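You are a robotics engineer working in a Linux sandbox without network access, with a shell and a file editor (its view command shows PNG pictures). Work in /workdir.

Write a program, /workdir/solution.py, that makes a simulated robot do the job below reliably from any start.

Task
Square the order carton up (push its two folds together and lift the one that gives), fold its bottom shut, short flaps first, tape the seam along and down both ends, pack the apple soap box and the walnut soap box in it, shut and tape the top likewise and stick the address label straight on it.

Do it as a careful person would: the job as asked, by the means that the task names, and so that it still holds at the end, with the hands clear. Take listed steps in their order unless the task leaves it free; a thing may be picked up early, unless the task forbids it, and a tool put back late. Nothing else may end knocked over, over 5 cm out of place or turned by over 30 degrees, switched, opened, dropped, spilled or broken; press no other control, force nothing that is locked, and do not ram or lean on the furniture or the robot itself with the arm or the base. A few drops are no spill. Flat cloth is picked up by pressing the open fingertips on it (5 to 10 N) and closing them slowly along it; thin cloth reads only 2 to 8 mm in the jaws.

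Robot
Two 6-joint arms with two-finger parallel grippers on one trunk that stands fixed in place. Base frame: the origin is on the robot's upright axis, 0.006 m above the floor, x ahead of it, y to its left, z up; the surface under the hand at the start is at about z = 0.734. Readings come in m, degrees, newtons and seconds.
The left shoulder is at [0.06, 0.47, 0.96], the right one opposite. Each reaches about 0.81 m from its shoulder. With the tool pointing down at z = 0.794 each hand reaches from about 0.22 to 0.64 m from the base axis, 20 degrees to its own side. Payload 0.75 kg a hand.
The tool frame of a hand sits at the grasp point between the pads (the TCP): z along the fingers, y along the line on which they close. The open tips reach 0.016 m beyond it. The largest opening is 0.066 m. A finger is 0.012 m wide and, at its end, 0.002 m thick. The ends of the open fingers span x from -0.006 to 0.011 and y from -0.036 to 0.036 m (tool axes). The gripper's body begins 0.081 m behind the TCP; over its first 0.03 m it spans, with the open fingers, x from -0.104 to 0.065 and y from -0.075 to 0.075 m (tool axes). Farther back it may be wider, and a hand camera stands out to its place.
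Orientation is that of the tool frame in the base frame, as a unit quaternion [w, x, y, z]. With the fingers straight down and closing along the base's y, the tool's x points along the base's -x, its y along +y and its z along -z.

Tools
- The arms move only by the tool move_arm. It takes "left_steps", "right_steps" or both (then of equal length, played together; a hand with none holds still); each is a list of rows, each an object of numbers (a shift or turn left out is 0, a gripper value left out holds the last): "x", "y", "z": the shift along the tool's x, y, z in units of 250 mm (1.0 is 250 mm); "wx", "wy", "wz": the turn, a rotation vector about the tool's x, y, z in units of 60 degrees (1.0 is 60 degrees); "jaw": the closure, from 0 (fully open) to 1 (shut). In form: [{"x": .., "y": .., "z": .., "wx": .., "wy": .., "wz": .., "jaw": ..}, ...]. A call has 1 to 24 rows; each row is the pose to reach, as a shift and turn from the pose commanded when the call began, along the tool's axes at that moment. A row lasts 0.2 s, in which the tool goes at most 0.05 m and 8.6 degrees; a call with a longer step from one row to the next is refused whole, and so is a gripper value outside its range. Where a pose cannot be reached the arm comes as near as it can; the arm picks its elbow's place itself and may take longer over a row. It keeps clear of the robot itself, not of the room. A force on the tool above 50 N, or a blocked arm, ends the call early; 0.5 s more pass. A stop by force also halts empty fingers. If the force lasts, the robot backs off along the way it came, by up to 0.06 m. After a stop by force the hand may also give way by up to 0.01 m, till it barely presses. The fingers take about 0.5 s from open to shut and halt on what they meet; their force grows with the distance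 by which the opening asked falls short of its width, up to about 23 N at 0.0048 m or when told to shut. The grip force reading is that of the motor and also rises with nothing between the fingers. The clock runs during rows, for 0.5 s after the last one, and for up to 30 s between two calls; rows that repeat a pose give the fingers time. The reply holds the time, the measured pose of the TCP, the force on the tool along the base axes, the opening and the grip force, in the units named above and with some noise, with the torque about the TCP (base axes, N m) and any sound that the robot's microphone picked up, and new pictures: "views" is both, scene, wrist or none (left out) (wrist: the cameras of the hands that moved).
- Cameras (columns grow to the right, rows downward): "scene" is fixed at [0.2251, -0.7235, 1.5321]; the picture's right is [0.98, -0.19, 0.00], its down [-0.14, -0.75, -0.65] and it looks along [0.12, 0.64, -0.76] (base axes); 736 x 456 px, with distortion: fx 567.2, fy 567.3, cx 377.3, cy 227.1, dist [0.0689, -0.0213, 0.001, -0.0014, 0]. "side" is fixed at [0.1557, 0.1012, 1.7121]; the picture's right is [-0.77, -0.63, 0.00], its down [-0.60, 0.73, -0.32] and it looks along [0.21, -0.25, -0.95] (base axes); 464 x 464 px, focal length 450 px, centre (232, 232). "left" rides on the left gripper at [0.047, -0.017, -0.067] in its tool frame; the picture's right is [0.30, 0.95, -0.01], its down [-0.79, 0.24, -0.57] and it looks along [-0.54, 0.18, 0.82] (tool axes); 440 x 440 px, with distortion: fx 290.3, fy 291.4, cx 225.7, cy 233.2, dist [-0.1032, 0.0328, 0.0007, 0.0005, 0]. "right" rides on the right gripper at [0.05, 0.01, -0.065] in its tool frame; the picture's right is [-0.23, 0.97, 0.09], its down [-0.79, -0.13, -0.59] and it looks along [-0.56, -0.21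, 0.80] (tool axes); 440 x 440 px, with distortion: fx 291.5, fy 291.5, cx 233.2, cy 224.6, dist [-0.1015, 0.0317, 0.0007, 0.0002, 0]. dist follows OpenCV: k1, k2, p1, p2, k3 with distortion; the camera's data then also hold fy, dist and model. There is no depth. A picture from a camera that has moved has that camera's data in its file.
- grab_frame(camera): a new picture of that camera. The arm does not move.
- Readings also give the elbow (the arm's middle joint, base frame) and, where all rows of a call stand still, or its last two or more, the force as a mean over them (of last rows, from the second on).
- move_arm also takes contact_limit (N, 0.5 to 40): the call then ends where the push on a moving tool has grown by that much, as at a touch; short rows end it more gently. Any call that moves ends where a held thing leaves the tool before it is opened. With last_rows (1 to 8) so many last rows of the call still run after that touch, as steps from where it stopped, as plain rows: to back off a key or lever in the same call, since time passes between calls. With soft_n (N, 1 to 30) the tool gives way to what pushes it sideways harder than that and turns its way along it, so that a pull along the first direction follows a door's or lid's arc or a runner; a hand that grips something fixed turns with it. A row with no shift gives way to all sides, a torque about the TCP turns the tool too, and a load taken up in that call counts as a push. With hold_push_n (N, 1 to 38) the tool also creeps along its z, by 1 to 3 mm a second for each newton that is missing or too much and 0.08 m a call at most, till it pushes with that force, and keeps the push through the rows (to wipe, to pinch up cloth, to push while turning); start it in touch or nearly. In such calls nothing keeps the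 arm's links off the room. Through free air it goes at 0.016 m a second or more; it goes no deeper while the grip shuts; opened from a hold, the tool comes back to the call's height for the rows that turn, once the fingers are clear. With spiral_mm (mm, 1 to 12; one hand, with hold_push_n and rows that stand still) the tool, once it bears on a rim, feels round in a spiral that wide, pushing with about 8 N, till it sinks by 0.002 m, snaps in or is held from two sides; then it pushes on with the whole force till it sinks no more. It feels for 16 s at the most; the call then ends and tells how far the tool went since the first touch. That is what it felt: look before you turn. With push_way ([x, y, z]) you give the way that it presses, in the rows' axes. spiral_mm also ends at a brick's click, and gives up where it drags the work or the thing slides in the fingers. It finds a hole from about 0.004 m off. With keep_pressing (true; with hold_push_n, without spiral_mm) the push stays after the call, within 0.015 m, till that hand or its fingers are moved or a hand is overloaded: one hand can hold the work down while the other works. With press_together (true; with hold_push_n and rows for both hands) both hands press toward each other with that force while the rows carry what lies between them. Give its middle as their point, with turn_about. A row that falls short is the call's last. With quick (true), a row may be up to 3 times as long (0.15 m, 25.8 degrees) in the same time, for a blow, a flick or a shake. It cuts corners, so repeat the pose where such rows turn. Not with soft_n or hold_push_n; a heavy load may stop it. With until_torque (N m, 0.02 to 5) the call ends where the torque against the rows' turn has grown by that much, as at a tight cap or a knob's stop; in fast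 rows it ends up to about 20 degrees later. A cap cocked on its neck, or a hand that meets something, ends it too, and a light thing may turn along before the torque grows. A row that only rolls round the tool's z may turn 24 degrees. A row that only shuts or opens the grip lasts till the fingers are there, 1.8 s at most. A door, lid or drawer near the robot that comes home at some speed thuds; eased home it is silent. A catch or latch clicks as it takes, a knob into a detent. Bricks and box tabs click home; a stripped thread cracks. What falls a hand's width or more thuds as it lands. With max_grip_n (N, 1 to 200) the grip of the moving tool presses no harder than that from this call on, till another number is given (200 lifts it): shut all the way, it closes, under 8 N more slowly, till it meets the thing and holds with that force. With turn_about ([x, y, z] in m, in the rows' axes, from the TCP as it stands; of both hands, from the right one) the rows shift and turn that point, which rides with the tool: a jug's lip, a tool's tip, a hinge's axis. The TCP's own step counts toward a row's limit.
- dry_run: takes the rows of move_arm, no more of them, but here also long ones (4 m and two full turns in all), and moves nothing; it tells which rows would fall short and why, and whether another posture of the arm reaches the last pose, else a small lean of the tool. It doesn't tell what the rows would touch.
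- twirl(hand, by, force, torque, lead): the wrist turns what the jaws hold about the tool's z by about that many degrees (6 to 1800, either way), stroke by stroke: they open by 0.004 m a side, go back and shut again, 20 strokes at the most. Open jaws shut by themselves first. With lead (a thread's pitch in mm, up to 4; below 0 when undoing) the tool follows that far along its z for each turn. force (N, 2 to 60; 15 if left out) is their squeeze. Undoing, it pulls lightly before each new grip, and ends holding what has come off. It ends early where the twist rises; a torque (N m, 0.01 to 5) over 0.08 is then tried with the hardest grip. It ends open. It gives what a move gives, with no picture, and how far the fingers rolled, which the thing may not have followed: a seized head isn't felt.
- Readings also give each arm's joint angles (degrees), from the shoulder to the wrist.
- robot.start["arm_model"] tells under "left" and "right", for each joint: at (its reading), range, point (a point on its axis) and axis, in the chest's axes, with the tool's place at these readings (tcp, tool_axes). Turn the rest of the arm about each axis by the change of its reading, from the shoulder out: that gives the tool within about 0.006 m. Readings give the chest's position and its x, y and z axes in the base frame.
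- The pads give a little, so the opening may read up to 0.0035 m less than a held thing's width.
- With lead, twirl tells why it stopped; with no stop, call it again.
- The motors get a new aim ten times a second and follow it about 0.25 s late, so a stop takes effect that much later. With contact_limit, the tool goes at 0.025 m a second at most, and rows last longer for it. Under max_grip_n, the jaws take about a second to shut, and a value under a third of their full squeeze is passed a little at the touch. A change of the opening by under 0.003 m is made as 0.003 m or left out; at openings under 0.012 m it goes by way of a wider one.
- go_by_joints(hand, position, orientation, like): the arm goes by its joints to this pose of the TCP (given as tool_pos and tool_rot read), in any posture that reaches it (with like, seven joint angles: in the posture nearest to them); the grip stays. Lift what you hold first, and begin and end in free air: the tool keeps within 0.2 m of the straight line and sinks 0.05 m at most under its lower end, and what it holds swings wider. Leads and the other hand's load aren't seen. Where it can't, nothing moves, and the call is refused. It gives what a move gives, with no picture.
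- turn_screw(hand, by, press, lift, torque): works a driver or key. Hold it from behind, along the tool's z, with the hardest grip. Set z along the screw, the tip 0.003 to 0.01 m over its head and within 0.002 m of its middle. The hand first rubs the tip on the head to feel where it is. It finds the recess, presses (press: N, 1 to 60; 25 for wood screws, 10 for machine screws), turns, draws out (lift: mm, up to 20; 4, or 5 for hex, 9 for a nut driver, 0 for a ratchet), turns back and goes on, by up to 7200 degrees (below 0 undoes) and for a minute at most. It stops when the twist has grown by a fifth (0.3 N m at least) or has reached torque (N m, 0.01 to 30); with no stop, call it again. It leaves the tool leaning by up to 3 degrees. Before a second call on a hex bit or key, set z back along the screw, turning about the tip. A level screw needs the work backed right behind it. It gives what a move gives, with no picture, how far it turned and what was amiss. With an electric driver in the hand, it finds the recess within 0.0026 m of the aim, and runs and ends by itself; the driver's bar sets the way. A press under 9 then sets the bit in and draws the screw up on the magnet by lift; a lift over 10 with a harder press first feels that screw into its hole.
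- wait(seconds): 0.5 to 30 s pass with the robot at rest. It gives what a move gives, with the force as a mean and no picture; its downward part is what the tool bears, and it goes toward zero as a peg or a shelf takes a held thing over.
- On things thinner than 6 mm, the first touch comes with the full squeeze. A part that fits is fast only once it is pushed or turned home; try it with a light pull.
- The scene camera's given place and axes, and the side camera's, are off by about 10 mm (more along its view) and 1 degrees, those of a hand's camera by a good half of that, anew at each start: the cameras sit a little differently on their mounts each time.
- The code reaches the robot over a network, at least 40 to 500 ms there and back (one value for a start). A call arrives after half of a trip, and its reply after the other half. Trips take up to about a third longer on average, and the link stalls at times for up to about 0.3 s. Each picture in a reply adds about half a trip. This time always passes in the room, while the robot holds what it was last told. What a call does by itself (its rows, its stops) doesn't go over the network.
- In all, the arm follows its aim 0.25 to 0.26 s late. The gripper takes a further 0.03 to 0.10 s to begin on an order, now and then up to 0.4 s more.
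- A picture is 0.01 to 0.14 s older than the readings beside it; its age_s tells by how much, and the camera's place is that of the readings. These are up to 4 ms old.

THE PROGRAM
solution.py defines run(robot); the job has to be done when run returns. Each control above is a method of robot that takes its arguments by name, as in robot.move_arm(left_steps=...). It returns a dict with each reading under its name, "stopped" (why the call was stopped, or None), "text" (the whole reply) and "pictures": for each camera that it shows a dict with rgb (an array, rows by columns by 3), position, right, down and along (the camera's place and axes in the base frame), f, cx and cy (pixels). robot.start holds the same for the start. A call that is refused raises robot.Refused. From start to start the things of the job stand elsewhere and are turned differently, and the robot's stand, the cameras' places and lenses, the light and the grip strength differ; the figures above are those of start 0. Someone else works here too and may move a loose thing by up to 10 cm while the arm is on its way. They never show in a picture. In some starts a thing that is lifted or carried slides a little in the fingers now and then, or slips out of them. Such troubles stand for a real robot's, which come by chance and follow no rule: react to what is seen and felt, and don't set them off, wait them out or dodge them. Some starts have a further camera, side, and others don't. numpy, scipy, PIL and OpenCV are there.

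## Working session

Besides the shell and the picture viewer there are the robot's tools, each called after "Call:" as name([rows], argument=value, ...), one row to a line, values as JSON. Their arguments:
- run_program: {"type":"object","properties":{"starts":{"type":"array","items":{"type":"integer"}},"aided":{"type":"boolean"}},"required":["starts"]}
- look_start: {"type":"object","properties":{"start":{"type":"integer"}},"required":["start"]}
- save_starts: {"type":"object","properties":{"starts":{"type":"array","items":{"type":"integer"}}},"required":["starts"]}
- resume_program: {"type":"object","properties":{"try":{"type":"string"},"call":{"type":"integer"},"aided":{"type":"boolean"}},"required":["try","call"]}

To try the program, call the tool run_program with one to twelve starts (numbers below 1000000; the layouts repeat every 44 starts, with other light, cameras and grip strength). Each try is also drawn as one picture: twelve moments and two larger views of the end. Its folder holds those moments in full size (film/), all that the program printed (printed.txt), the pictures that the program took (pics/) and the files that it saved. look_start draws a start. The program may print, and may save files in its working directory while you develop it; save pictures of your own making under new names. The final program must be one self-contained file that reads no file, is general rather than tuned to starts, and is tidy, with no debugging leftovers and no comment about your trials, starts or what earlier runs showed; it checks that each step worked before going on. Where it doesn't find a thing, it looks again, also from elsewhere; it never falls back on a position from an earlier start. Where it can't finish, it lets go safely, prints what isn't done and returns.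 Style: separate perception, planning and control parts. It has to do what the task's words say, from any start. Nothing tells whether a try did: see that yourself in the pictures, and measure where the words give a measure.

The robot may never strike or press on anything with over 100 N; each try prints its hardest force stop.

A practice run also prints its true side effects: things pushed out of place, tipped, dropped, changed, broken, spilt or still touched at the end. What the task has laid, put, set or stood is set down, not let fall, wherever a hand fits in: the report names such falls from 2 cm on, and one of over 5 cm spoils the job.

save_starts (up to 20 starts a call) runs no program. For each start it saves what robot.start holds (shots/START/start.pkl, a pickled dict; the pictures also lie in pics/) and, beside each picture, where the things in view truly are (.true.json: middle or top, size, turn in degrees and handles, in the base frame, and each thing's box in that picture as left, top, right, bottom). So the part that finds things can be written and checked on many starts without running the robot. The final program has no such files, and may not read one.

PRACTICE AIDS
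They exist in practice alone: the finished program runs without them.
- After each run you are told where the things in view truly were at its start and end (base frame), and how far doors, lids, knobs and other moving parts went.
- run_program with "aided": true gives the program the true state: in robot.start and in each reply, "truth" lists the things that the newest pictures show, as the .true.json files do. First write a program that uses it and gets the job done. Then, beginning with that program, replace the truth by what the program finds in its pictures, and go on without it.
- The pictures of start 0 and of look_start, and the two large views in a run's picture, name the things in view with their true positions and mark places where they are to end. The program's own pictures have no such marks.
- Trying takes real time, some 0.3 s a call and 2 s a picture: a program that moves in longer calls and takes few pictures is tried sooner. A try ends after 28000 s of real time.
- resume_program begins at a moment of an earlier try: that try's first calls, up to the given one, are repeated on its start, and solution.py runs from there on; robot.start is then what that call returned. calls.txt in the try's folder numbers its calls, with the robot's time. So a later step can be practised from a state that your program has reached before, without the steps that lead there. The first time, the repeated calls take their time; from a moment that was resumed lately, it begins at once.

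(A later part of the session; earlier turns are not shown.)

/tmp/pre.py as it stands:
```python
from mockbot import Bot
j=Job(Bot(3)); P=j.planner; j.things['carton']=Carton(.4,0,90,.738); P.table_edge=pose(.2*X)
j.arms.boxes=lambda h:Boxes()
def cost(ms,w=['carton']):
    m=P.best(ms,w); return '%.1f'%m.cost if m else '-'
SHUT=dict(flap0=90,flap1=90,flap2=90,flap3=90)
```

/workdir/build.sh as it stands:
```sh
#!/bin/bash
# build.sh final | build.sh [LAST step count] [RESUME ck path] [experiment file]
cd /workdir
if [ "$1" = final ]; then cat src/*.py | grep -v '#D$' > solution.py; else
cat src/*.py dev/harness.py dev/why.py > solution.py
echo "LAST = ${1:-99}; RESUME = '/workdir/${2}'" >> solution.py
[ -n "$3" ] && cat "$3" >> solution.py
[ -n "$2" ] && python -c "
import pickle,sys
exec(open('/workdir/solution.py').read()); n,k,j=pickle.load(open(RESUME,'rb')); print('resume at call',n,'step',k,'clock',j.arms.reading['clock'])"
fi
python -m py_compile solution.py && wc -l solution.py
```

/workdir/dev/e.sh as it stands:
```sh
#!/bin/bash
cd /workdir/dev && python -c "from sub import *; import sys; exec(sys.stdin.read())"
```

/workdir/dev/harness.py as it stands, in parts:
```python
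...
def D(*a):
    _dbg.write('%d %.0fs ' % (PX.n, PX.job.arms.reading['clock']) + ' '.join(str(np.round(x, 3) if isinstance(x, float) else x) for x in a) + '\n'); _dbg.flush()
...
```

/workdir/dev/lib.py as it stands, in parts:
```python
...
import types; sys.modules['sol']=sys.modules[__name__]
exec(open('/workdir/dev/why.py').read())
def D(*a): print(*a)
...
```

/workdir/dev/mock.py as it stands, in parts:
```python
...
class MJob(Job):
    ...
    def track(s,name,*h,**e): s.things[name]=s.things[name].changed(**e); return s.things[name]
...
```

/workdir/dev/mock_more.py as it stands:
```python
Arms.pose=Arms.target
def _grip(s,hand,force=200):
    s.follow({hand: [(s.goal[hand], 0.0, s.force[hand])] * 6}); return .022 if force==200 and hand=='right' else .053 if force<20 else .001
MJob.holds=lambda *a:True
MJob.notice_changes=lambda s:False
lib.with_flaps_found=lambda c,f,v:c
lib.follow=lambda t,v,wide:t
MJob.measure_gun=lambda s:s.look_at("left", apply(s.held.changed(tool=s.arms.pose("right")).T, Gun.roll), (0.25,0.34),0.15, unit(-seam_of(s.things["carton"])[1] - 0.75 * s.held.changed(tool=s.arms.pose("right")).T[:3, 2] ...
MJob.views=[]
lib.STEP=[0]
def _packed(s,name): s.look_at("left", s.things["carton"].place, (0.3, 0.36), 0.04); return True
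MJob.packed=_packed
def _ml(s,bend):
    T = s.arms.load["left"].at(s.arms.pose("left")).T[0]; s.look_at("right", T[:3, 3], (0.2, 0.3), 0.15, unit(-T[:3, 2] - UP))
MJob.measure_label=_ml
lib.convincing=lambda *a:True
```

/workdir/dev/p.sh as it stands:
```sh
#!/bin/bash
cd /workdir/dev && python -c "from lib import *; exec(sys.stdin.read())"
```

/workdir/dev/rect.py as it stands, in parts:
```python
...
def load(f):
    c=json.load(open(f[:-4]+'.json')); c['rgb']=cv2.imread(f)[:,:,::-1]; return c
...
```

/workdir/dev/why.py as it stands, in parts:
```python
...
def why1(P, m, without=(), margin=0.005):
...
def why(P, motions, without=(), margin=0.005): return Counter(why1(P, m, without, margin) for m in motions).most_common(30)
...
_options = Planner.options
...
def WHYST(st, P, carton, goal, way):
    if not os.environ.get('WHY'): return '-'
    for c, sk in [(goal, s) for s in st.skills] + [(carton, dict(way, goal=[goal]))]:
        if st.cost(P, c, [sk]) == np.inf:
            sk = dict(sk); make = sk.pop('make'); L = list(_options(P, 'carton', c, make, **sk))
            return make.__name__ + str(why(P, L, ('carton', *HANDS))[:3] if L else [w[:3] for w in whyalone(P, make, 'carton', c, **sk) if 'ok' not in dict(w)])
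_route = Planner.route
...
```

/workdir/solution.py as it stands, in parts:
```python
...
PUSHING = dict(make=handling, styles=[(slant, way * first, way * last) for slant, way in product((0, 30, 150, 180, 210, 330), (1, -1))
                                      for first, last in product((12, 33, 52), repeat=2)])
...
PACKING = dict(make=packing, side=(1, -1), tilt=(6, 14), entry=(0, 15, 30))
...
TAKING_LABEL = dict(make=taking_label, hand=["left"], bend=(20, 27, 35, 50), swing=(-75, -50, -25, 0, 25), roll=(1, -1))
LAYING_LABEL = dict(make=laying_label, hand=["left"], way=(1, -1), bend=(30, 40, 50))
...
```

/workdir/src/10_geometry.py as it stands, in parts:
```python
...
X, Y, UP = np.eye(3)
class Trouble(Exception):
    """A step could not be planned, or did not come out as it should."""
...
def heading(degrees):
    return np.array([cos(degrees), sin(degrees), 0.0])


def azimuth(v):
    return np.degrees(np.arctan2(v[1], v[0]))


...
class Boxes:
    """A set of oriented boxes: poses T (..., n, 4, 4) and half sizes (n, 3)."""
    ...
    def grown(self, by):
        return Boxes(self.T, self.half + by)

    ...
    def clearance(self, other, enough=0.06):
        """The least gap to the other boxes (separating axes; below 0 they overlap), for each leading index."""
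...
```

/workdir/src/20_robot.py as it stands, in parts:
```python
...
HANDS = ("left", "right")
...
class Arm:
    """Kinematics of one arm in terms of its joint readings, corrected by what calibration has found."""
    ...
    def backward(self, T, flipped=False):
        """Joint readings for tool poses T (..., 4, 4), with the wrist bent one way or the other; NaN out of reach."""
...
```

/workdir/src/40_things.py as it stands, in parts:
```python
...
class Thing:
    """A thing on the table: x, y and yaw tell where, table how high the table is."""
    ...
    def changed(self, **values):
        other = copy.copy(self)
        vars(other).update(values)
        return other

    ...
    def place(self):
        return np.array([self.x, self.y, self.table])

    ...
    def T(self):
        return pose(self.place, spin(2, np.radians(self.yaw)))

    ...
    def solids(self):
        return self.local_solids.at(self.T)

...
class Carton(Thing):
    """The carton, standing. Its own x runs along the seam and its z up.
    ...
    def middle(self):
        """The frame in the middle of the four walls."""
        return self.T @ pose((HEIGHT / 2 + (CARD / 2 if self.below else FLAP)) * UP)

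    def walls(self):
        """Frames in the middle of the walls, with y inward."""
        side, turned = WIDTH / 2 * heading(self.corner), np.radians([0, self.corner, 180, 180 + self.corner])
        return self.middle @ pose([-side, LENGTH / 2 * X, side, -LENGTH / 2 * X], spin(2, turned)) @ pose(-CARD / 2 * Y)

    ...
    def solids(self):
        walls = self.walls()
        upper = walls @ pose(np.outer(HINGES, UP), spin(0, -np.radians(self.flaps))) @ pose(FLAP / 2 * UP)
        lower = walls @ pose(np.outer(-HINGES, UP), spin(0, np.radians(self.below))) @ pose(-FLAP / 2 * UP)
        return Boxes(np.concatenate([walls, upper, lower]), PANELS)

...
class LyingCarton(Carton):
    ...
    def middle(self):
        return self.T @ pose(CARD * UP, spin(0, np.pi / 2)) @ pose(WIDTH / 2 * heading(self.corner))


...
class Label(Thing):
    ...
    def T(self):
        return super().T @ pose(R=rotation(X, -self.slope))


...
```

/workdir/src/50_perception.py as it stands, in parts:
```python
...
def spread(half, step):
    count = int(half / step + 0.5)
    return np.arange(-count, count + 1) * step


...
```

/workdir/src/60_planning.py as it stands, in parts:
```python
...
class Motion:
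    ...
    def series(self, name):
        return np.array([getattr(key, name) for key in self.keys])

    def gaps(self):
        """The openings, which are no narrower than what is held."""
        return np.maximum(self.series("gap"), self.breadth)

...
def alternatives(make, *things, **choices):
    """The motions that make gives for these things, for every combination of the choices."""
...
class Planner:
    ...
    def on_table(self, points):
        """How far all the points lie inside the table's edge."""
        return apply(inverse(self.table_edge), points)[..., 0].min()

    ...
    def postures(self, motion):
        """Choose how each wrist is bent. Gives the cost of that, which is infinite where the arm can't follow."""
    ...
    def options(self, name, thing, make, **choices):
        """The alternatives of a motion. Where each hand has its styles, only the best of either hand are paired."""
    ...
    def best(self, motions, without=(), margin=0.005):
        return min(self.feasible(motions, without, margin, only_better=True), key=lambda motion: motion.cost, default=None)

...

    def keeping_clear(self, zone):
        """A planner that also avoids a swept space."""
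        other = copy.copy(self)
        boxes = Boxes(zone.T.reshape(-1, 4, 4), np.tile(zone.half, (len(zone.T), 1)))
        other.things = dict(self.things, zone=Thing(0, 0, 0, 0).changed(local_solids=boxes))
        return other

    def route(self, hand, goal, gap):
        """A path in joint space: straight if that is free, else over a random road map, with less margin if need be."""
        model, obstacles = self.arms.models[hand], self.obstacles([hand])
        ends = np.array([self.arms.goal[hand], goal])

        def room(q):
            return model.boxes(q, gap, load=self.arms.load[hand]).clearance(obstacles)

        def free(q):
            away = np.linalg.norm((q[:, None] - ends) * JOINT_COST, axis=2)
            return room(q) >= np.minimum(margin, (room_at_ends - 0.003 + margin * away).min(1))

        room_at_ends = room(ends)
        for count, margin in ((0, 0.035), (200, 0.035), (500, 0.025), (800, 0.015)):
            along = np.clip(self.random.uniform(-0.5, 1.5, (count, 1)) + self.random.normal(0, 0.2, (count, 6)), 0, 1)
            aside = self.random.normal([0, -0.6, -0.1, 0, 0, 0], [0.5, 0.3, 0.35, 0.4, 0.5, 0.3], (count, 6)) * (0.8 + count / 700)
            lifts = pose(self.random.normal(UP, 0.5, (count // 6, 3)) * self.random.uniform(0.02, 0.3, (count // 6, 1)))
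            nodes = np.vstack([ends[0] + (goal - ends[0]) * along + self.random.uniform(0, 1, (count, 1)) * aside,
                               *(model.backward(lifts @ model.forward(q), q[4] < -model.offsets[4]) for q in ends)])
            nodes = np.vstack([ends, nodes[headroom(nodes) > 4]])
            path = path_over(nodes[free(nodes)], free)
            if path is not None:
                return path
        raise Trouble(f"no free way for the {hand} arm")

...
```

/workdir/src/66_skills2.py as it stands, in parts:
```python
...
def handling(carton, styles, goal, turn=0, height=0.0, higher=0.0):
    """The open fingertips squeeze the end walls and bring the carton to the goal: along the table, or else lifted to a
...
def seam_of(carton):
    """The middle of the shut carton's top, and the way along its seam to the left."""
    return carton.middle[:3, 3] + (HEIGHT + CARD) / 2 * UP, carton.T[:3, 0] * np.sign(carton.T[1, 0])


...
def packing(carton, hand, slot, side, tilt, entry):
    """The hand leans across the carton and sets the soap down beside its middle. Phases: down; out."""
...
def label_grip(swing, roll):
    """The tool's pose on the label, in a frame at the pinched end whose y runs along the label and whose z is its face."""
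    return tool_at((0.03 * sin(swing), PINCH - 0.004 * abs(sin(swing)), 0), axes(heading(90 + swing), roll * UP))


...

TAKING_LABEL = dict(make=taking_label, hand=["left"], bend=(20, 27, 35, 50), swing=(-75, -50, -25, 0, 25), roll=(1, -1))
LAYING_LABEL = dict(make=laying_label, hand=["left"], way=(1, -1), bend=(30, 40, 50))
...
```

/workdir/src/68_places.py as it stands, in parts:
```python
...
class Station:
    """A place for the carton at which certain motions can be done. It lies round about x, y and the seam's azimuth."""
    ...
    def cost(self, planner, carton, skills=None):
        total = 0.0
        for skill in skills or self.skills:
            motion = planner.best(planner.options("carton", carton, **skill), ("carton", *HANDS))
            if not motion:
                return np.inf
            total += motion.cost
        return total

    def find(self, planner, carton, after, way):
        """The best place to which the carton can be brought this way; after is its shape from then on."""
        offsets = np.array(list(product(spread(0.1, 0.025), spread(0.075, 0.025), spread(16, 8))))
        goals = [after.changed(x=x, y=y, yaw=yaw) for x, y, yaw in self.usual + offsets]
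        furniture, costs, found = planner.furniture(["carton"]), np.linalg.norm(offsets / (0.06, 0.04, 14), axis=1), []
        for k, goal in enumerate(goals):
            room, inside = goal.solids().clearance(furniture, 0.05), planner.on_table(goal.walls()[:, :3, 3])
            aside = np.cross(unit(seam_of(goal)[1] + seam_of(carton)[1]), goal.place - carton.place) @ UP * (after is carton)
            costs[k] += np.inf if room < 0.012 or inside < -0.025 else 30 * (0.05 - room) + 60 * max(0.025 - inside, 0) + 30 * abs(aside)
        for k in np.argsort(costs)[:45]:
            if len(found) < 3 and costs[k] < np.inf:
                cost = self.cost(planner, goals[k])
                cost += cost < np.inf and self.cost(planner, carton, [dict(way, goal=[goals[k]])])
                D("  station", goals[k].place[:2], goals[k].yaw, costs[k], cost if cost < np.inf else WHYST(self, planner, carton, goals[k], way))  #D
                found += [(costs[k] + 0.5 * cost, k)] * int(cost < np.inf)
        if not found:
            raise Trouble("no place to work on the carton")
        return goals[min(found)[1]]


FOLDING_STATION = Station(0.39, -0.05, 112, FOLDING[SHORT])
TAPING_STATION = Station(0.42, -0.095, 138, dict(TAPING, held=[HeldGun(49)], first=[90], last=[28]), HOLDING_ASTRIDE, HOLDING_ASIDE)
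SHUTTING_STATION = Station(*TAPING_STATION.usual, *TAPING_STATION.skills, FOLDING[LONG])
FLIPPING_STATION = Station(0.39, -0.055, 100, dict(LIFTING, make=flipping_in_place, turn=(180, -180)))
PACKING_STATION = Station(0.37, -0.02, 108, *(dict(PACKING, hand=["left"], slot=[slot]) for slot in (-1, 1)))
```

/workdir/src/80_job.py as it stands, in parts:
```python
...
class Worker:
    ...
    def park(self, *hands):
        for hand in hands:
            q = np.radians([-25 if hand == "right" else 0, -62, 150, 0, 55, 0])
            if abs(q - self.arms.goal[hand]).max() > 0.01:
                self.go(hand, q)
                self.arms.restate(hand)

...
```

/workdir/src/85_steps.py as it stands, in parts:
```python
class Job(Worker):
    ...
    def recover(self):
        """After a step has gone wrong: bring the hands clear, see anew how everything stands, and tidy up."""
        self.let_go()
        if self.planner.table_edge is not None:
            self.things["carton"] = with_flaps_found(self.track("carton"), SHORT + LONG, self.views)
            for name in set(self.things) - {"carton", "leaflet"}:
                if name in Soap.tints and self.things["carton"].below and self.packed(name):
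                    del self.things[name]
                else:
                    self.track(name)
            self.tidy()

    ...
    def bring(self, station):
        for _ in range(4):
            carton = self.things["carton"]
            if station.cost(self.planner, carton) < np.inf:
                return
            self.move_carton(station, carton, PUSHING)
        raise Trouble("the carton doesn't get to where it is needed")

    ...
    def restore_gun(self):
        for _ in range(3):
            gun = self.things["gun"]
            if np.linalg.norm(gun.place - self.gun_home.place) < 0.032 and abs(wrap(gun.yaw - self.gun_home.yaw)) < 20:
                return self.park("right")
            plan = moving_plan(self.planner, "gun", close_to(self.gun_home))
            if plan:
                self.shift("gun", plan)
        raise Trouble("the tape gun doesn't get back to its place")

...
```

```bash
cd /workdir && dev/p.sh <<'EOF'
from mock import *
import __main__; __main__.MJob=MJob
for s in (1,7):
    j=pickle.load(open(f'/tmp/mock_{s}_14.pkl','rb'))
    P=j.planner; c=j.things['carton']; f=j.things['feeder']
    for sw in (-75,-62,-56):
      print(s,sw,why(P,P.options('feeder',f,**dict(TAKING_LABEL,swing=[sw])),('feeder',*HANDS)))
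      for x,y in ((c.x,c.y),(.39,-.05),(.36,-.15)):
        o=[]
        for az in (90,100,110,120,130,140,150):
            cc=c.changed(x=x,y=y,yaw=az); j.things['carton']=cc
            t=P.best(P.options('feeder',f,**dict(TAKING_LABEL,swing=[sw])),('feeder',*HANDS))
            m=P.best(P.options('carton',cc,grip=[label_grip(sw,r) for r in (1,-1)],**LAYING_LABEL),('carton',*HANDS))
            o.append('%s/%s'%tuple('%.1f'%k.cost if k else '-' for k in (t,m)))
        j.things['carton']=c
        print('   ',round(x,2),round(y,2),o)
    print('right',why(P,P.options('feeder',f,**dict(TAKING_LABEL,hand=['right'],swing=(-25,0,25,50))),('feeder',*HANDS)))
EOF
```

```text
1 -75 [('ok', 7), ('l cam-carton p0', 1)]
    0.42 -0.12 ['-/-', '-/-', '-/-', '2.8/-', '2.7/-', '2.7/-', '2.7/-']
    0.39 -0.05 ['-/-', '-/-', '-/-', '-/-', '-/-', '-/-', '-/-']
    0.36 -0.15 ['2.7/-', '2.7/-', '2.7/-', '2.7/-', '2.7/-', '2.7/-', '2.7/-']
1 -62 [('ok', 5), ('l cam-carton p0', 3)]
    0.42 -0.12 ['-/-', '-/-', '-/-', '-/-', '2.4/-', '2.4/-', '2.1/1.5']
    0.39 -0.05 ['-/-', '-/-', '-/-', '-/-', '-/1.6', '-/2.0', '-/2.2']
    0.36 -0.15 ['2.0/-', '2.1/-', '2.1/-', '2.0/-', '2.0/-', '2.0/1.5', '2.0/1.4']
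1 -56 [('l finger-carton p0', 4), ('l cam-carton p0', 3), ('l d405-carton p0', 1)]
    0.42 -0.12 ['-/-', '-/-', '-/-', '-/-', '-/2.3', '2.6/1.1', '2.2/1.3']
    0.39 -0.05 ['-/-', '-/-', '-/-', '-/1.2', '-/1.3', '-/1.8', '-/2.0']
    0.36 -0.15 ['1.9/-', '2.0/-', '1.9/-', '1.9/-', '1.8/1.3', '1.8/1.1', '1.8/1.1']
right [('r rail-carton p0', 18), ('r finger-carton p0', 6), ('r j1 p0', 4), ('r reach p1', 2), ('r reach p0', 2)]
7 -75 [('ok', 8)]
    0.39 -0.1 ['2.5/-', '2.5/-', '-/-', '-/-', '2.7/-', '2.5/-', '2.5/-']
    0.39 -0.05 ['-/-', '-/-', '-/-', '-/-', '-/-', '-/-', '-/-']
    0.36 -0.15 ['2.5/-', '2.5/-', '2.5/-', '2.5/-', '2.5/-', '2.5/-', '2.5/-']
7 -62 [('l finger-carton p0', 6), ('l cam-carton p0', 2)]
    0.39 -0.1 ['2.5/-', '2.5/-', '-/-', '-/-', '-/-', '-/1.6', '2.2/1.4']
    0.39 -0.05 ['-/-', '-/-', '-/-', '-/-', '-/2.2', '-/2.0', '-/2.0']
    0.36 -0.15 ['2.1/-', '2.1/-', '2.1/-', '2.1/-', '2.1/-', '2.1/1.4', '2.1/1.4']
7 -56 [('l finger-carton p0', 6), ('l cam-carton p0', 2)]
    0.39 -0.1 ['2.7/-', '-/-', '-/-', '-/-', '-/1.4', '-/1.1', '2.4/1.1']
    0.39 -0.05 ['-/-', '-/-', '-/-', '-/1.8', '-/1.6', '-/1.4', '-/1.7']
    0.36 -0.15 ['1.8/-', '1.8/-', '1.8/-', '1.8/-', '1.9/1.2', '1.8/1.2', '1.8/1.1']
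right [('r rail-carton p0', 20), ('r finger-carton p0', 10), ('r reach p1', 2)]
```

```bash
cd /workdir && dev/e.sh <<'EOF'
cut(60,'    def keeping_clear(','    def route(','''    def given(self, **things):
        """A planner for which these things are there, or are so."""
        other = copy.copy(self)
        other.things = dict(self.things, **things)
        return other

    def keeping_clear(self, zone):
        """A planner that also avoids a swept space."""
        boxes = Boxes(zone.T.reshape(-1, 4, 4), np.tile(zone.half, (len(zone.T), 1)))
        return self.given(zone=Thing(0, 0, 0, 0).changed(local_solids=boxes))

''')
sub(68,'''        total = 0.0
        for skill in skills or self.skills:
            motion = planner.best(planner.options("carton", carton, **skill), ("carton", *HANDS))''','''        planner, total = planner.given(carton=carton), 0.0
        for skill in skills or self.skills:
            name = "feeder" if skill is TAKING_LABEL else "carton"
            motion = planner.best(planner.options(name, planner.things[name], **skill), (name, *HANDS))''')
open('/workdir/src/68_places.py','a').write('''LABEL_STATION = Station(0.38, -0.13, 140, TAKING_LABEL, *(dict(LAYING_LABEL, grip=[label_grip(-50, roll)]) for roll in (1, -1)))
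''')
sub(66,'swing=(-75, -50, -25, 0, 25)','swing=(-50, -25, 0, 25)')
sub(85,'''        self.park("right")
        self.track("carton")
''','''        self.track("carton")
        self.bring(LABEL_STATION)
        self.park("right")
''')
EOF
cd dev && time G='zzz' python mock.py 3 17 0 1 5 7 10 11 15 16 18 21 23 24 25 27 28 32 35 2>&1 | cut -c1-400
```

```text
 0 474s cpu18 TROUBLE 7 no place to work on the carton
 1 490s cpu47 TROUBLE 11 no place to work on the carton
 5 542s cpu64 TROUBLE 11 no place to work on the carton
 7 522s cpu57 TROUBLE 11 no place to work on the carton
10 546s cpu51 TROUBLE 11 no place to work on the carton
11 445s cpu30 TROUBLE 8 no way to reach into the carton
15 415s cpu26 TROUBLE 8 no place to work on the carton
16 510s cpu53 TROUBLE 11 no place to work on the carton
18 574s cpu63 TROUBLE 11 no place to work on the carton
21 523s cpu59 TROUBLE 11 no place to work on the carton
23 509s cpu55 TROUBLE 11 no place to work on the carton
24 518s cpu54 TROUBLE 11 no place to work on the carton
25 541s cpu61 TROUBLE 11 no place to work on the carton
27 827s cpu48 
28 490s cpu59 TROUBLE 11 no place to work on the carton
32 364s cpu42 TROUBLE 7 no place to work on the carton
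35 462s cpu27 TROUBLE 8 no way to reach into the carton
real	6m57.688s
user	13m28.899s
sys	0m0.579s
```

```bash
cd /workdir && dev/p.sh <<'EOF'
exec(open('/tmp/pre.py').read())
for az in (96,108,120,132):
  print('az',az)
  for x in (.45,.42,.39,.36,.33):
    o=[]
    for y in (.04,.01,-.02,-.05,-.08):
        c=Carton(x,y,az,.738).changed(below=90.)
        o.append('/'.join(cost(alternatives(carton=[c],hand=['left'],slot=[s],**PACKING)) for s in (-1,1)).center(8))
    print(x,*o)
c=Carton(.37,-.02,108,.738).changed(below=90.)
for s in (-1,1): 
    for m in alternatives(carton=[c],hand=['left'],slot=[s],**PACKING): print(s,list(m.choice.values())[3:],why1(P,m,['carton']))
EOF
```

```text
az 96
0.45 1.4/1.3  1.8/1.4   -/1.8     -/-      -/-   
0.42 1.4/1.3  1.5/1.3  2.0/1.5    -/-      -/-   
0.39 1.3/1.3  1.4/1.3  1.7/1.3   -/1.7     -/-   
0.36 1.3/1.3  1.3/1.3  1.5/1.3  1.9/1.5    -/-   
0.33 1.3/1.3  1.3/1.3  1.4/1.3  1.7/1.3   -/1.8  
az 108
0.45 1.6/1.3  2.0/1.6    -/-      -/-      -/-   
0.42 1.4/1.3  1.7/1.3   -/1.7     -/-      -/-   
0.39 1.3/1.3  1.5/1.3  1.9/1.5   -/2.0     -/-   
0.36  1.4/-   1.4/1.3  1.7/1.3   -/1.7     -/-   
0.33   -/-      -/-     1.5/-   2.0/1.5    -/-   
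az 120
0.45 1.8/1.4   -/1.8     -/-      -/-      -/-   
0.42  1.5/-   1.9/1.5   -/2.0     -/-      -/-   
0.39   -/-      -/-      -/-      -/-      -/-   
0.36   -/-      -/-      -/-      -/-      -/-   
0.33   -/-      -/-      -/-      -/-      -/-   
az 132
0.45   -/-     -/2.1     -/-      -/-      -/-   
0.42   -/-      -/-      -/-      -/-      -/-   
0.39   -/-      -/-     -/1.7     -/-      -/-   
0.36   -/-      -/-    1.8/1.4   -/1.8     -/-   
0.33   -/-      -/-    1.5/1.4  1.9/1.5   -/2.0  
-1 [1, 6, 0] l reach p0
-1 [1, 6, 15] ok
-1 [1, 6, 30] ok
-1 [1, 14, 0] l reach p0
-1 [1, 14, 15] l d405-around p0
-1 [1, 14, 30] l d405-around p0
-1 [-1, 6, 0] l reach p0
-1 [-1, 6, 15] l reach p0
-1 [-1, 6, 30] l reach p0
-1 [-1, 14, 0] l reach p0
-1 [-1, 14, 15] l reach p0
-1 [-1, 14, 30] l wrist-around p0
1 [1, 6, 0] ok
1 [1, 6, 15] ok
1 [1, 6, 30] ok
1 [1, 14, 0] l d405-around p0
1 [1, 14, 15] l d405-around p0
1 [1, 14, 30] l d405-around p0
1 [-1, 6, 0] l wrist-around p0
1 [-1, 6, 15] l wrist-around p0
1 [-1, 6, 30] l wrist-around p0
1 [-1, 14, 0] l reach p0
1 [-1, 14, 15] l reach p0
1 [-1, 14, 30] l reach p0
```

```bash
cd /workdir && dev/p.sh <<'EOF'
from mock import *
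import __main__; __main__.MJob=MJob
for s in (1,5,7,10,11,15,16,18,21,23,24,25,28,32,35):
    j=pickle.load(open(f'/tmp/fail_{s}.pkl','rb'))
    print(s,{n:(round(float(t.x),3),round(float(t.y),3),round(t.yaw)) for n,t in j.things.items() if n in ('carton','feeder')})
EOF
cd dev; WHY=1 python mock.py 11 12 24 2>&1 | tr '|' '\n' | awk 'NR%4==1' | cut -c1-230;
```

```text
1 {'carton': (0.37, -0.02, 92), 'feeder': (0.61, -0.011, -75)}
5 {'carton': (0.345, -0.045, 92), 'feeder': (0.472, 0.161, -87)}
7 {'carton': (0.32, 0.03, 100), 'feeder': (0.532, 0.081, -55)}
10 {'carton': (0.345, 0.03, 100), 'feeder': (0.532, 0.084, -114)}
11 {'carton': (0.37, -0.02, 92), 'feeder': (0.486, 0.247, -86)}
15 {'carton': (0.345, -0.02, 108), 'feeder': (0.483, 0.182, -95)}
16 {'carton': (0.345, 0.03, 100), 'feeder': (0.561, 0.054, -100)}
18 {'carton': (0.32, 0.03, 108), 'feeder': (0.494, 0.083, -66)}
21 {'carton': (0.37, -0.02, 92), 'feeder': (0.613, 0.051, -86)}
23 {'carton': (0.37, -0.02, 92), 'feeder': (0.576, 0.066, -93)}
24 {'carton': (0.37, -0.02, 92), 'feeder': (0.604, 0.063, -106)}
25 {'carton': (0.37, -0.02, 92), 'feeder': (0.564, 0.14, -97)}
28 {'carton': (0.37, -0.02, 92), 'feeder': (0.663, 0.105, -115)}
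32 {'carton': (0.42, -0.095, 138), 'feeder': (0.427, 0.241, -60)}
35 {'carton': (0.37, -0.02, 108), 'feeder': (0.518, 0.16, -108)}
24 518s cpu79   station [ 0.42 -0.1 ] 138.0 0.41 handling[[(r reach p2, 84), (r finger-work p2, 11), (r j1 p4, 6)]] 
   station [ 0.39 -0.07] 138.0 0.8 handling[[(r reach p2, 66), (r reach p4, 18), (r finger-work p2, 12)]] 
   station [ 0.39 -0.07] 130.0 1.11 taping[(r reach p3, 1)] 
   station [ 0.42 -0.1 ] 154.0 1.18 handling[[(jump, 21), (l j3 p2, 17), (l j1 p0, 14)], [(r reach p2, 102), (r reach p4, 6)]] 
   station [ 0.42 -0.07] 138.0 1.35 handling[[(r reach p2, 84), (r reach p4, 12), (r finger-work p2, 7)]] 
   station [ 0.39 -0.12] 122.0 1.53 taping[(r reach p3, 1)] 
   station [ 0.39 -0.04] 138.0 1.68 taping[(r reach p4, 1)] 
   station [ 0.39 -0.04] 146.0 1.73 folding[(arms p1, 16)] 
   station [ 0.44 -0.15] 138.0 1.77 handling[[(r reach p2, 84), (r reach p4, 12), (r j1 p4, 6)]] 
   station [ 0.39 -0.04] 130.0 1.87 taping[(r reach p3, 1)] 
   station [ 0.44 -0.12] 130.0 1.97 holding[(l reach p0, 36)] 
   station [ 0.44 -0.12] 154.0 2.02 handling[[(jump, 21), (l j3 p2, 14), (l j1 p2, 14)], [(r reach p2, 102), (r reach p4, 6)]] 
```

```bash
cd /workdir && dev/p.sh <<'EOF'
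exec(open('/tmp/pre.py').read())
for x,y,az in ((.33,.01,108),(.39,.01,120),(.36,-.02,120),(.39,-.05,108)):
  c=Carton(x,y,az,.738).changed(below=90.)
  for s in (-1,1): 
    ms=list(alternatives(carton=[c],hand=['left'],slot=[s],**dict(PACKING,side=[1],tilt=[6])))
    print(x,y,az,s,[why1(P,m,['carton']) for m in ms]); 
  q=Arm('left').backward(ms[1].series('T')[:,0]); print(np.degrees(q[[0,3,5]]).round())
c=Carton(.37,-.02,92,.738).changed(below=90.,flap1=90,flap3=90)
for c0 in (c,c.changed(yaw=108)):
  g=c.changed(x=.42,y=-.095,yaw=138)
  R=[(st,why1(P,handling(c0,{'right':st},g),['carton'])) for st in PUSHING['styles']]
  print([r for r in R if 'reach' not in r[1]])
EOF
```

```text
0.33 0.01 108 -1 ['l wrist-around p0', 'l wrist-around p0', 'l wrist-around p0']
0.33 0.01 108 1 ['l wrist-around p0', 'l wrist-around p0', 'l wrist-around p0']
[[ 65.  19.  85. -32.  61.  99.]
 [ 66.  38.  73. -32.  74.  93.]
 [ 66.  43.  75. -33.  67.  97.]]
0.39 0.01 120 -1 ['l reach p0', 'l wrist-around p0', 'l wrist-around p0']
0.39 0.01 120 1 ['l wrist-around p0', 'l wrist-around p0', 'l wrist-around p0']
[[ 60.  26.  73. -32.  69. 103.]
 [ 60.  47.  56. -30.  84.  94.]
 [ 60.  52.  59. -31.  77.  98.]]
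0.36 -0.02 120 -1 ['l reach p0', 'l wrist-around p0', 'l wrist-around p0']
0.36 -0.02 120 1 ['l wrist-around p0', 'l wrist-around p0', 'l wrist-around p0']
[[ 65.  29.  69. -33.  73. 106.]
 [ 65.  51.  50. -29.  88.  96.]
 [ 65.  55.  53. -30.  82. 100.]]
0.39 -0.05 108 -1 ['l reach p0', 'l reach p0', 'l reach p0']
0.39 -0.05 108 1 ['l reach p0', 'ok', 'ok']
[[ 62.  36.  57. -29.  69.  90.]
 [ 63.  62.  28. -31.  91.  79.]
 [ 63.  64.  34. -31.  83.  84.]]
[((0, -12, -52), 'r j1 p4'), ((0, -33, -52), 'r j1 p4'), ((0, -52, -52), 'r j1 p4'), ((30, 12, 52), 'r j1 p4'), ((30, 33, 52), 'r j1 p4'), ((30, 52, 52), 'r j1 p4'), ((150, 12, 33), 'r finger-work p2'), ((150, 12, 52), 'r finger-work p2'), ((150, 33, 33), 'r finger-work p2'), ((150, 33, 52), 'r finger-work p2'), ((150, 52, 33), 'r finger-work p2'), ((150, 52, 52), 'r finger-work p2'), ((180, 12, 52), 'r j1 p4'), ((180, 33, 52), 'r j1 p4'), ((180, 52, 52), 'r j1 p4'), ((210, -12, -52), 'r j1 p4'), ((210, -33, -52), 'r j1 p4'), ((210, -52, -52), 'r j1 p4'), ((330, -12, -33), 'r d405-table p0'), ((330, -12, -52), 'r d405-table p0'), ((330, -33, -33), 'r cam-work p2'), ((330, -33, -52), 'r cam-work p2'), ((330, -52, -33), 'r cam-work p2'), ((330, -52, -52), 'r cam-work p2')]
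[((0, -12, -52), 'r j1 p4'), ((0, -33, -52), 'r j1 p4'), ((0, -52, -52), 'r j1 p4'), ((30, 12, 52), 'r j1 p4'), ((30, 33, 52), 'r j1 p4'), ((30, 52, 52), 'r j1 p4'), ((150, 12, 33), 'r finger-work p2'), ((150, 12, 52), 'r finger-work p2'), ((150, 33, 33), 'r finger-work p2'), ((150, 33, 52), 'r finger-work p2'), ((150, 52, 33), 'r finger-work p2'), ((150, 52, 52), 'r finger-work p2'), ((180, 12, 52), 'r j1 p4'), ((180, 33, 52), 'r j1 p4'), ((180, 52, 52), 'r j1 p4'), ((210, -12, -52), 'r j1 p4'), ((210, -33, -52), 'r j1 p4'), ((210, -52, -52), 'r j1 p4'), ((330, -12, -33), 'r d405-table p0'), ((330, -12, -52), 'r d405-table p0'), ((330, -33, -33), 'r finger-work p2'), ((330, -33, -52), 'r cam-work p2'), ((330, -52, -33), 'r cam-work p2'), ((330, -52, -52), 'r cam-work p2')]
```

```bash
cd /workdir && dev/e.sh <<'EOF'
sub(66,'product((0, 30, 150, 180, 210, 330), (1, -1))','product(np.add.outer((0, 180), spread(30, 15)).flat, (1, -1))')
sub(66,'PACKING_LOAD.grown(-0.01), carton.solids()','PACKING_LOAD.grown(-0.01), carton.solids().grown(-0.002)')
EOF
dev/p.sh <<'EOF'
exec(open('/tmp/pre.py').read())
for az in (96,108,120,132):
  print('az',az)
  for x in (.42,.39,.36,.33):
    o=[]
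    for y in (.04,.01,-.02,-.05,-.08):
        c=Carton(x,y,az,.738).changed(below=90.)
        o.append('/'.join(cost(alternatives(carton=[c],hand=['left'],slot=[s],**PACKING)) for s in (-1,1)).center(8))
    print(x,*o)
c=Carton(.36,-.02,120,.738).changed(below=90.)
m=packing(c,'left',1,1,6,15); P.postures(m); b=Arm('left').boxes(m.q[0],m.gaps()[:,0],load=m.load['left'])
print([round(b[i:i+1].clearance(c.solids()).min()*1e3) for i in range(len(b.half))])
for c in (Carton(.37,-.02,92,.738),Carton(.32,.03,100,.738),Carton(.37,-.02,112,.738)):
  c=c.changed(below=90.,flap1=90,flap3=90)
  print([cost(P.options('carton',c,goal=[c.changed(x=x,y=y,yaw=a)],**PUSHING)) for x,y,a in ((.42,-.095,138),(.395,-.07,138),(.42,-.12,130),(.445,-.12,138),(.42,-.07,146))])
EOF
```

```text
az 96
0.42 1.3/1.2  1.4/1.2  1.8/1.4   2.4/-     -/-   
0.39 1.2/1.2  1.3/1.2  1.6/1.2  2.1/1.6    -/-   
0.36 1.2/1.2  1.2/1.2  1.4/1.2  1.8/1.4   2.4/-  
0.33 1.2/1.2  1.2/1.2  1.3/1.2  1.6/1.2  2.2/1.7 
az 108
0.42 1.3/1.2  1.6/1.2  2.1/1.6    -/-      -/-   
0.39 1.2/1.2  1.4/1.2  1.8/1.4  2.3/1.9    -/-   
0.36 1.3/1.3  1.3/1.2  1.6/1.2  2.1/1.6    -/-   
0.33 1.4/1.3  1.3/1.3  1.4/1.3  1.8/1.4   2.4/-  
az 120
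0.42 1.4/1.3  1.8/1.4  2.3/1.9    -/-      -/-   
0.39 1.4/1.4  1.6/1.4  2.1/1.6    -/-      -/-   
0.36   -/-     -/1.8   1.9/1.5  2.4/2.0    -/-   
0.33   -/-      -/-    1.8/2.1   -/1.7     -/-   
az 132
0.42 1.8/2.1   -/1.6    2.4/-     -/-      -/-   
0.39  -/1.8   1.7/1.4  2.1/1.6   2.5/-     -/-   
0.36   -/-    1.5/1.4  1.7/1.3  2.2/1.6    -/-   
0.33   -/-    1.4/1.4  1.4/1.3  1.8/1.4  2.3/1.9 
[28, 12, 7, 34, 14, 14, 21, 23, 20, 29, 26, 23, 20, 13, 60, 60, 60, 60, 10, 2]
['-', '4.2', '-', '-', '-']
['-', '-', '-', '-', '-']
['-', '3.7', '3.0', '-', '-']
```

```bash
cd /workdir && dev/e.sh <<'EOF'
cut(68,'    def find(self','FOLDING_STATION =','''    def find(self, planner, carton, after, way):
        """The best place to which the carton can be brought this way, or else one part of the way to it; after is its
        shape from then on."""
        offsets = np.array(list(product(spread(0.1, 0.025), spread(0.075, 0.025), spread(16, 8))))
        now, furniture = np.r_[carton.middle[:2, 3], azimuth(seam_of(carton)[1])], planner.furniture(["carton"])

        def goal(k, part=1.0):
            return after.changed(**dict(zip(("x", "y", "yaw"), now + part * (self.usual + offsets[k] - now))))

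        @lru_cache(None)
        def roughly(k):
            there = goal(k)
            room, inside = there.solids().clearance(furniture, 0.05), planner.on_table(there.walls()[:, :3, 3])
            aside = np.cross(heading((there.yaw + now[2]) / 2), there.place - carton.place) @ UP * (after is carton)
            cost = np.linalg.norm(offsets[k] / (0.06, 0.04, 14)) + 30 * (0.05 - room) + 60 * max(0.025 - inside, 0) + 30 * abs(aside)
            return np.inf if room < 0.012 or inside < -0.025 else cost

        @lru_cache(None)
        def closely(k):
            cost = roughly(k) + (roughly(k) < np.inf and 0.5 * self.cost(planner, goal(k)))
            D("  station", goal(k).place[:2], goal(k).yaw, cost, WHYST(self, planner, carton, goal(k), way))  #D
            return cost

        for part in (1.0, 0.6, 0.3, 0.0):
            places = (k for k in sorted(range(len(offsets)), key=roughly)[:60] if closely(k) < np.inf)
            costs = ((closely(k) + 0.5 * self.cost(planner, carton, [dict(way, goal=[goal(k, part)])]), k) for k in places)
            found = list(islice((entry for entry in costs if entry[0] < np.inf), 3))
            if found:
                return goal(min(found)[1], part)
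        raise Trouble("no place to work on the carton")


''')
sub('/workdir/dev/why.py',"sk = dict(sk); make","n = 'feeder' if sk is TAKING_LABEL else 'carton'; P = P.given(carton=c); c = P.things[n]; sk = dict(sk); make")
s=open('/workdir/dev/why.py').read().replace("_options(P, 'carton', c","_options(P, n, c").replace("why(P, L, ('carton', *HANDS))","why(P, L, (n, *HANDS))"); open('/workdir/dev/why.py','w').write(s)
EOF
cd dev && time G='WHY' python mock.py 3 17 1 5 7 10 11 15 16 18 21 23 24 25 28 32 35 2>&1 | cut -c1-400
```

```text
 1 774s cpu42 
 5 813s cpu72 
 7 798s cpu59 
10 817s cpu44 
11 808s cpu51 
15 787s cpu49 
16 797s cpu45 
18 851s cpu92 
21 787s cpu49 
23 774s cpu46 
24 816s cpu38 
25 822s cpu48 
28 748s cpu41 
32 824s cpu92 
35 845s cpu50 
real	7m7.974s
user	13m30.732s
sys	0m0.544s
```

```bash
cd /workdir
./build.sh
```

```text
2639 solution.py
```

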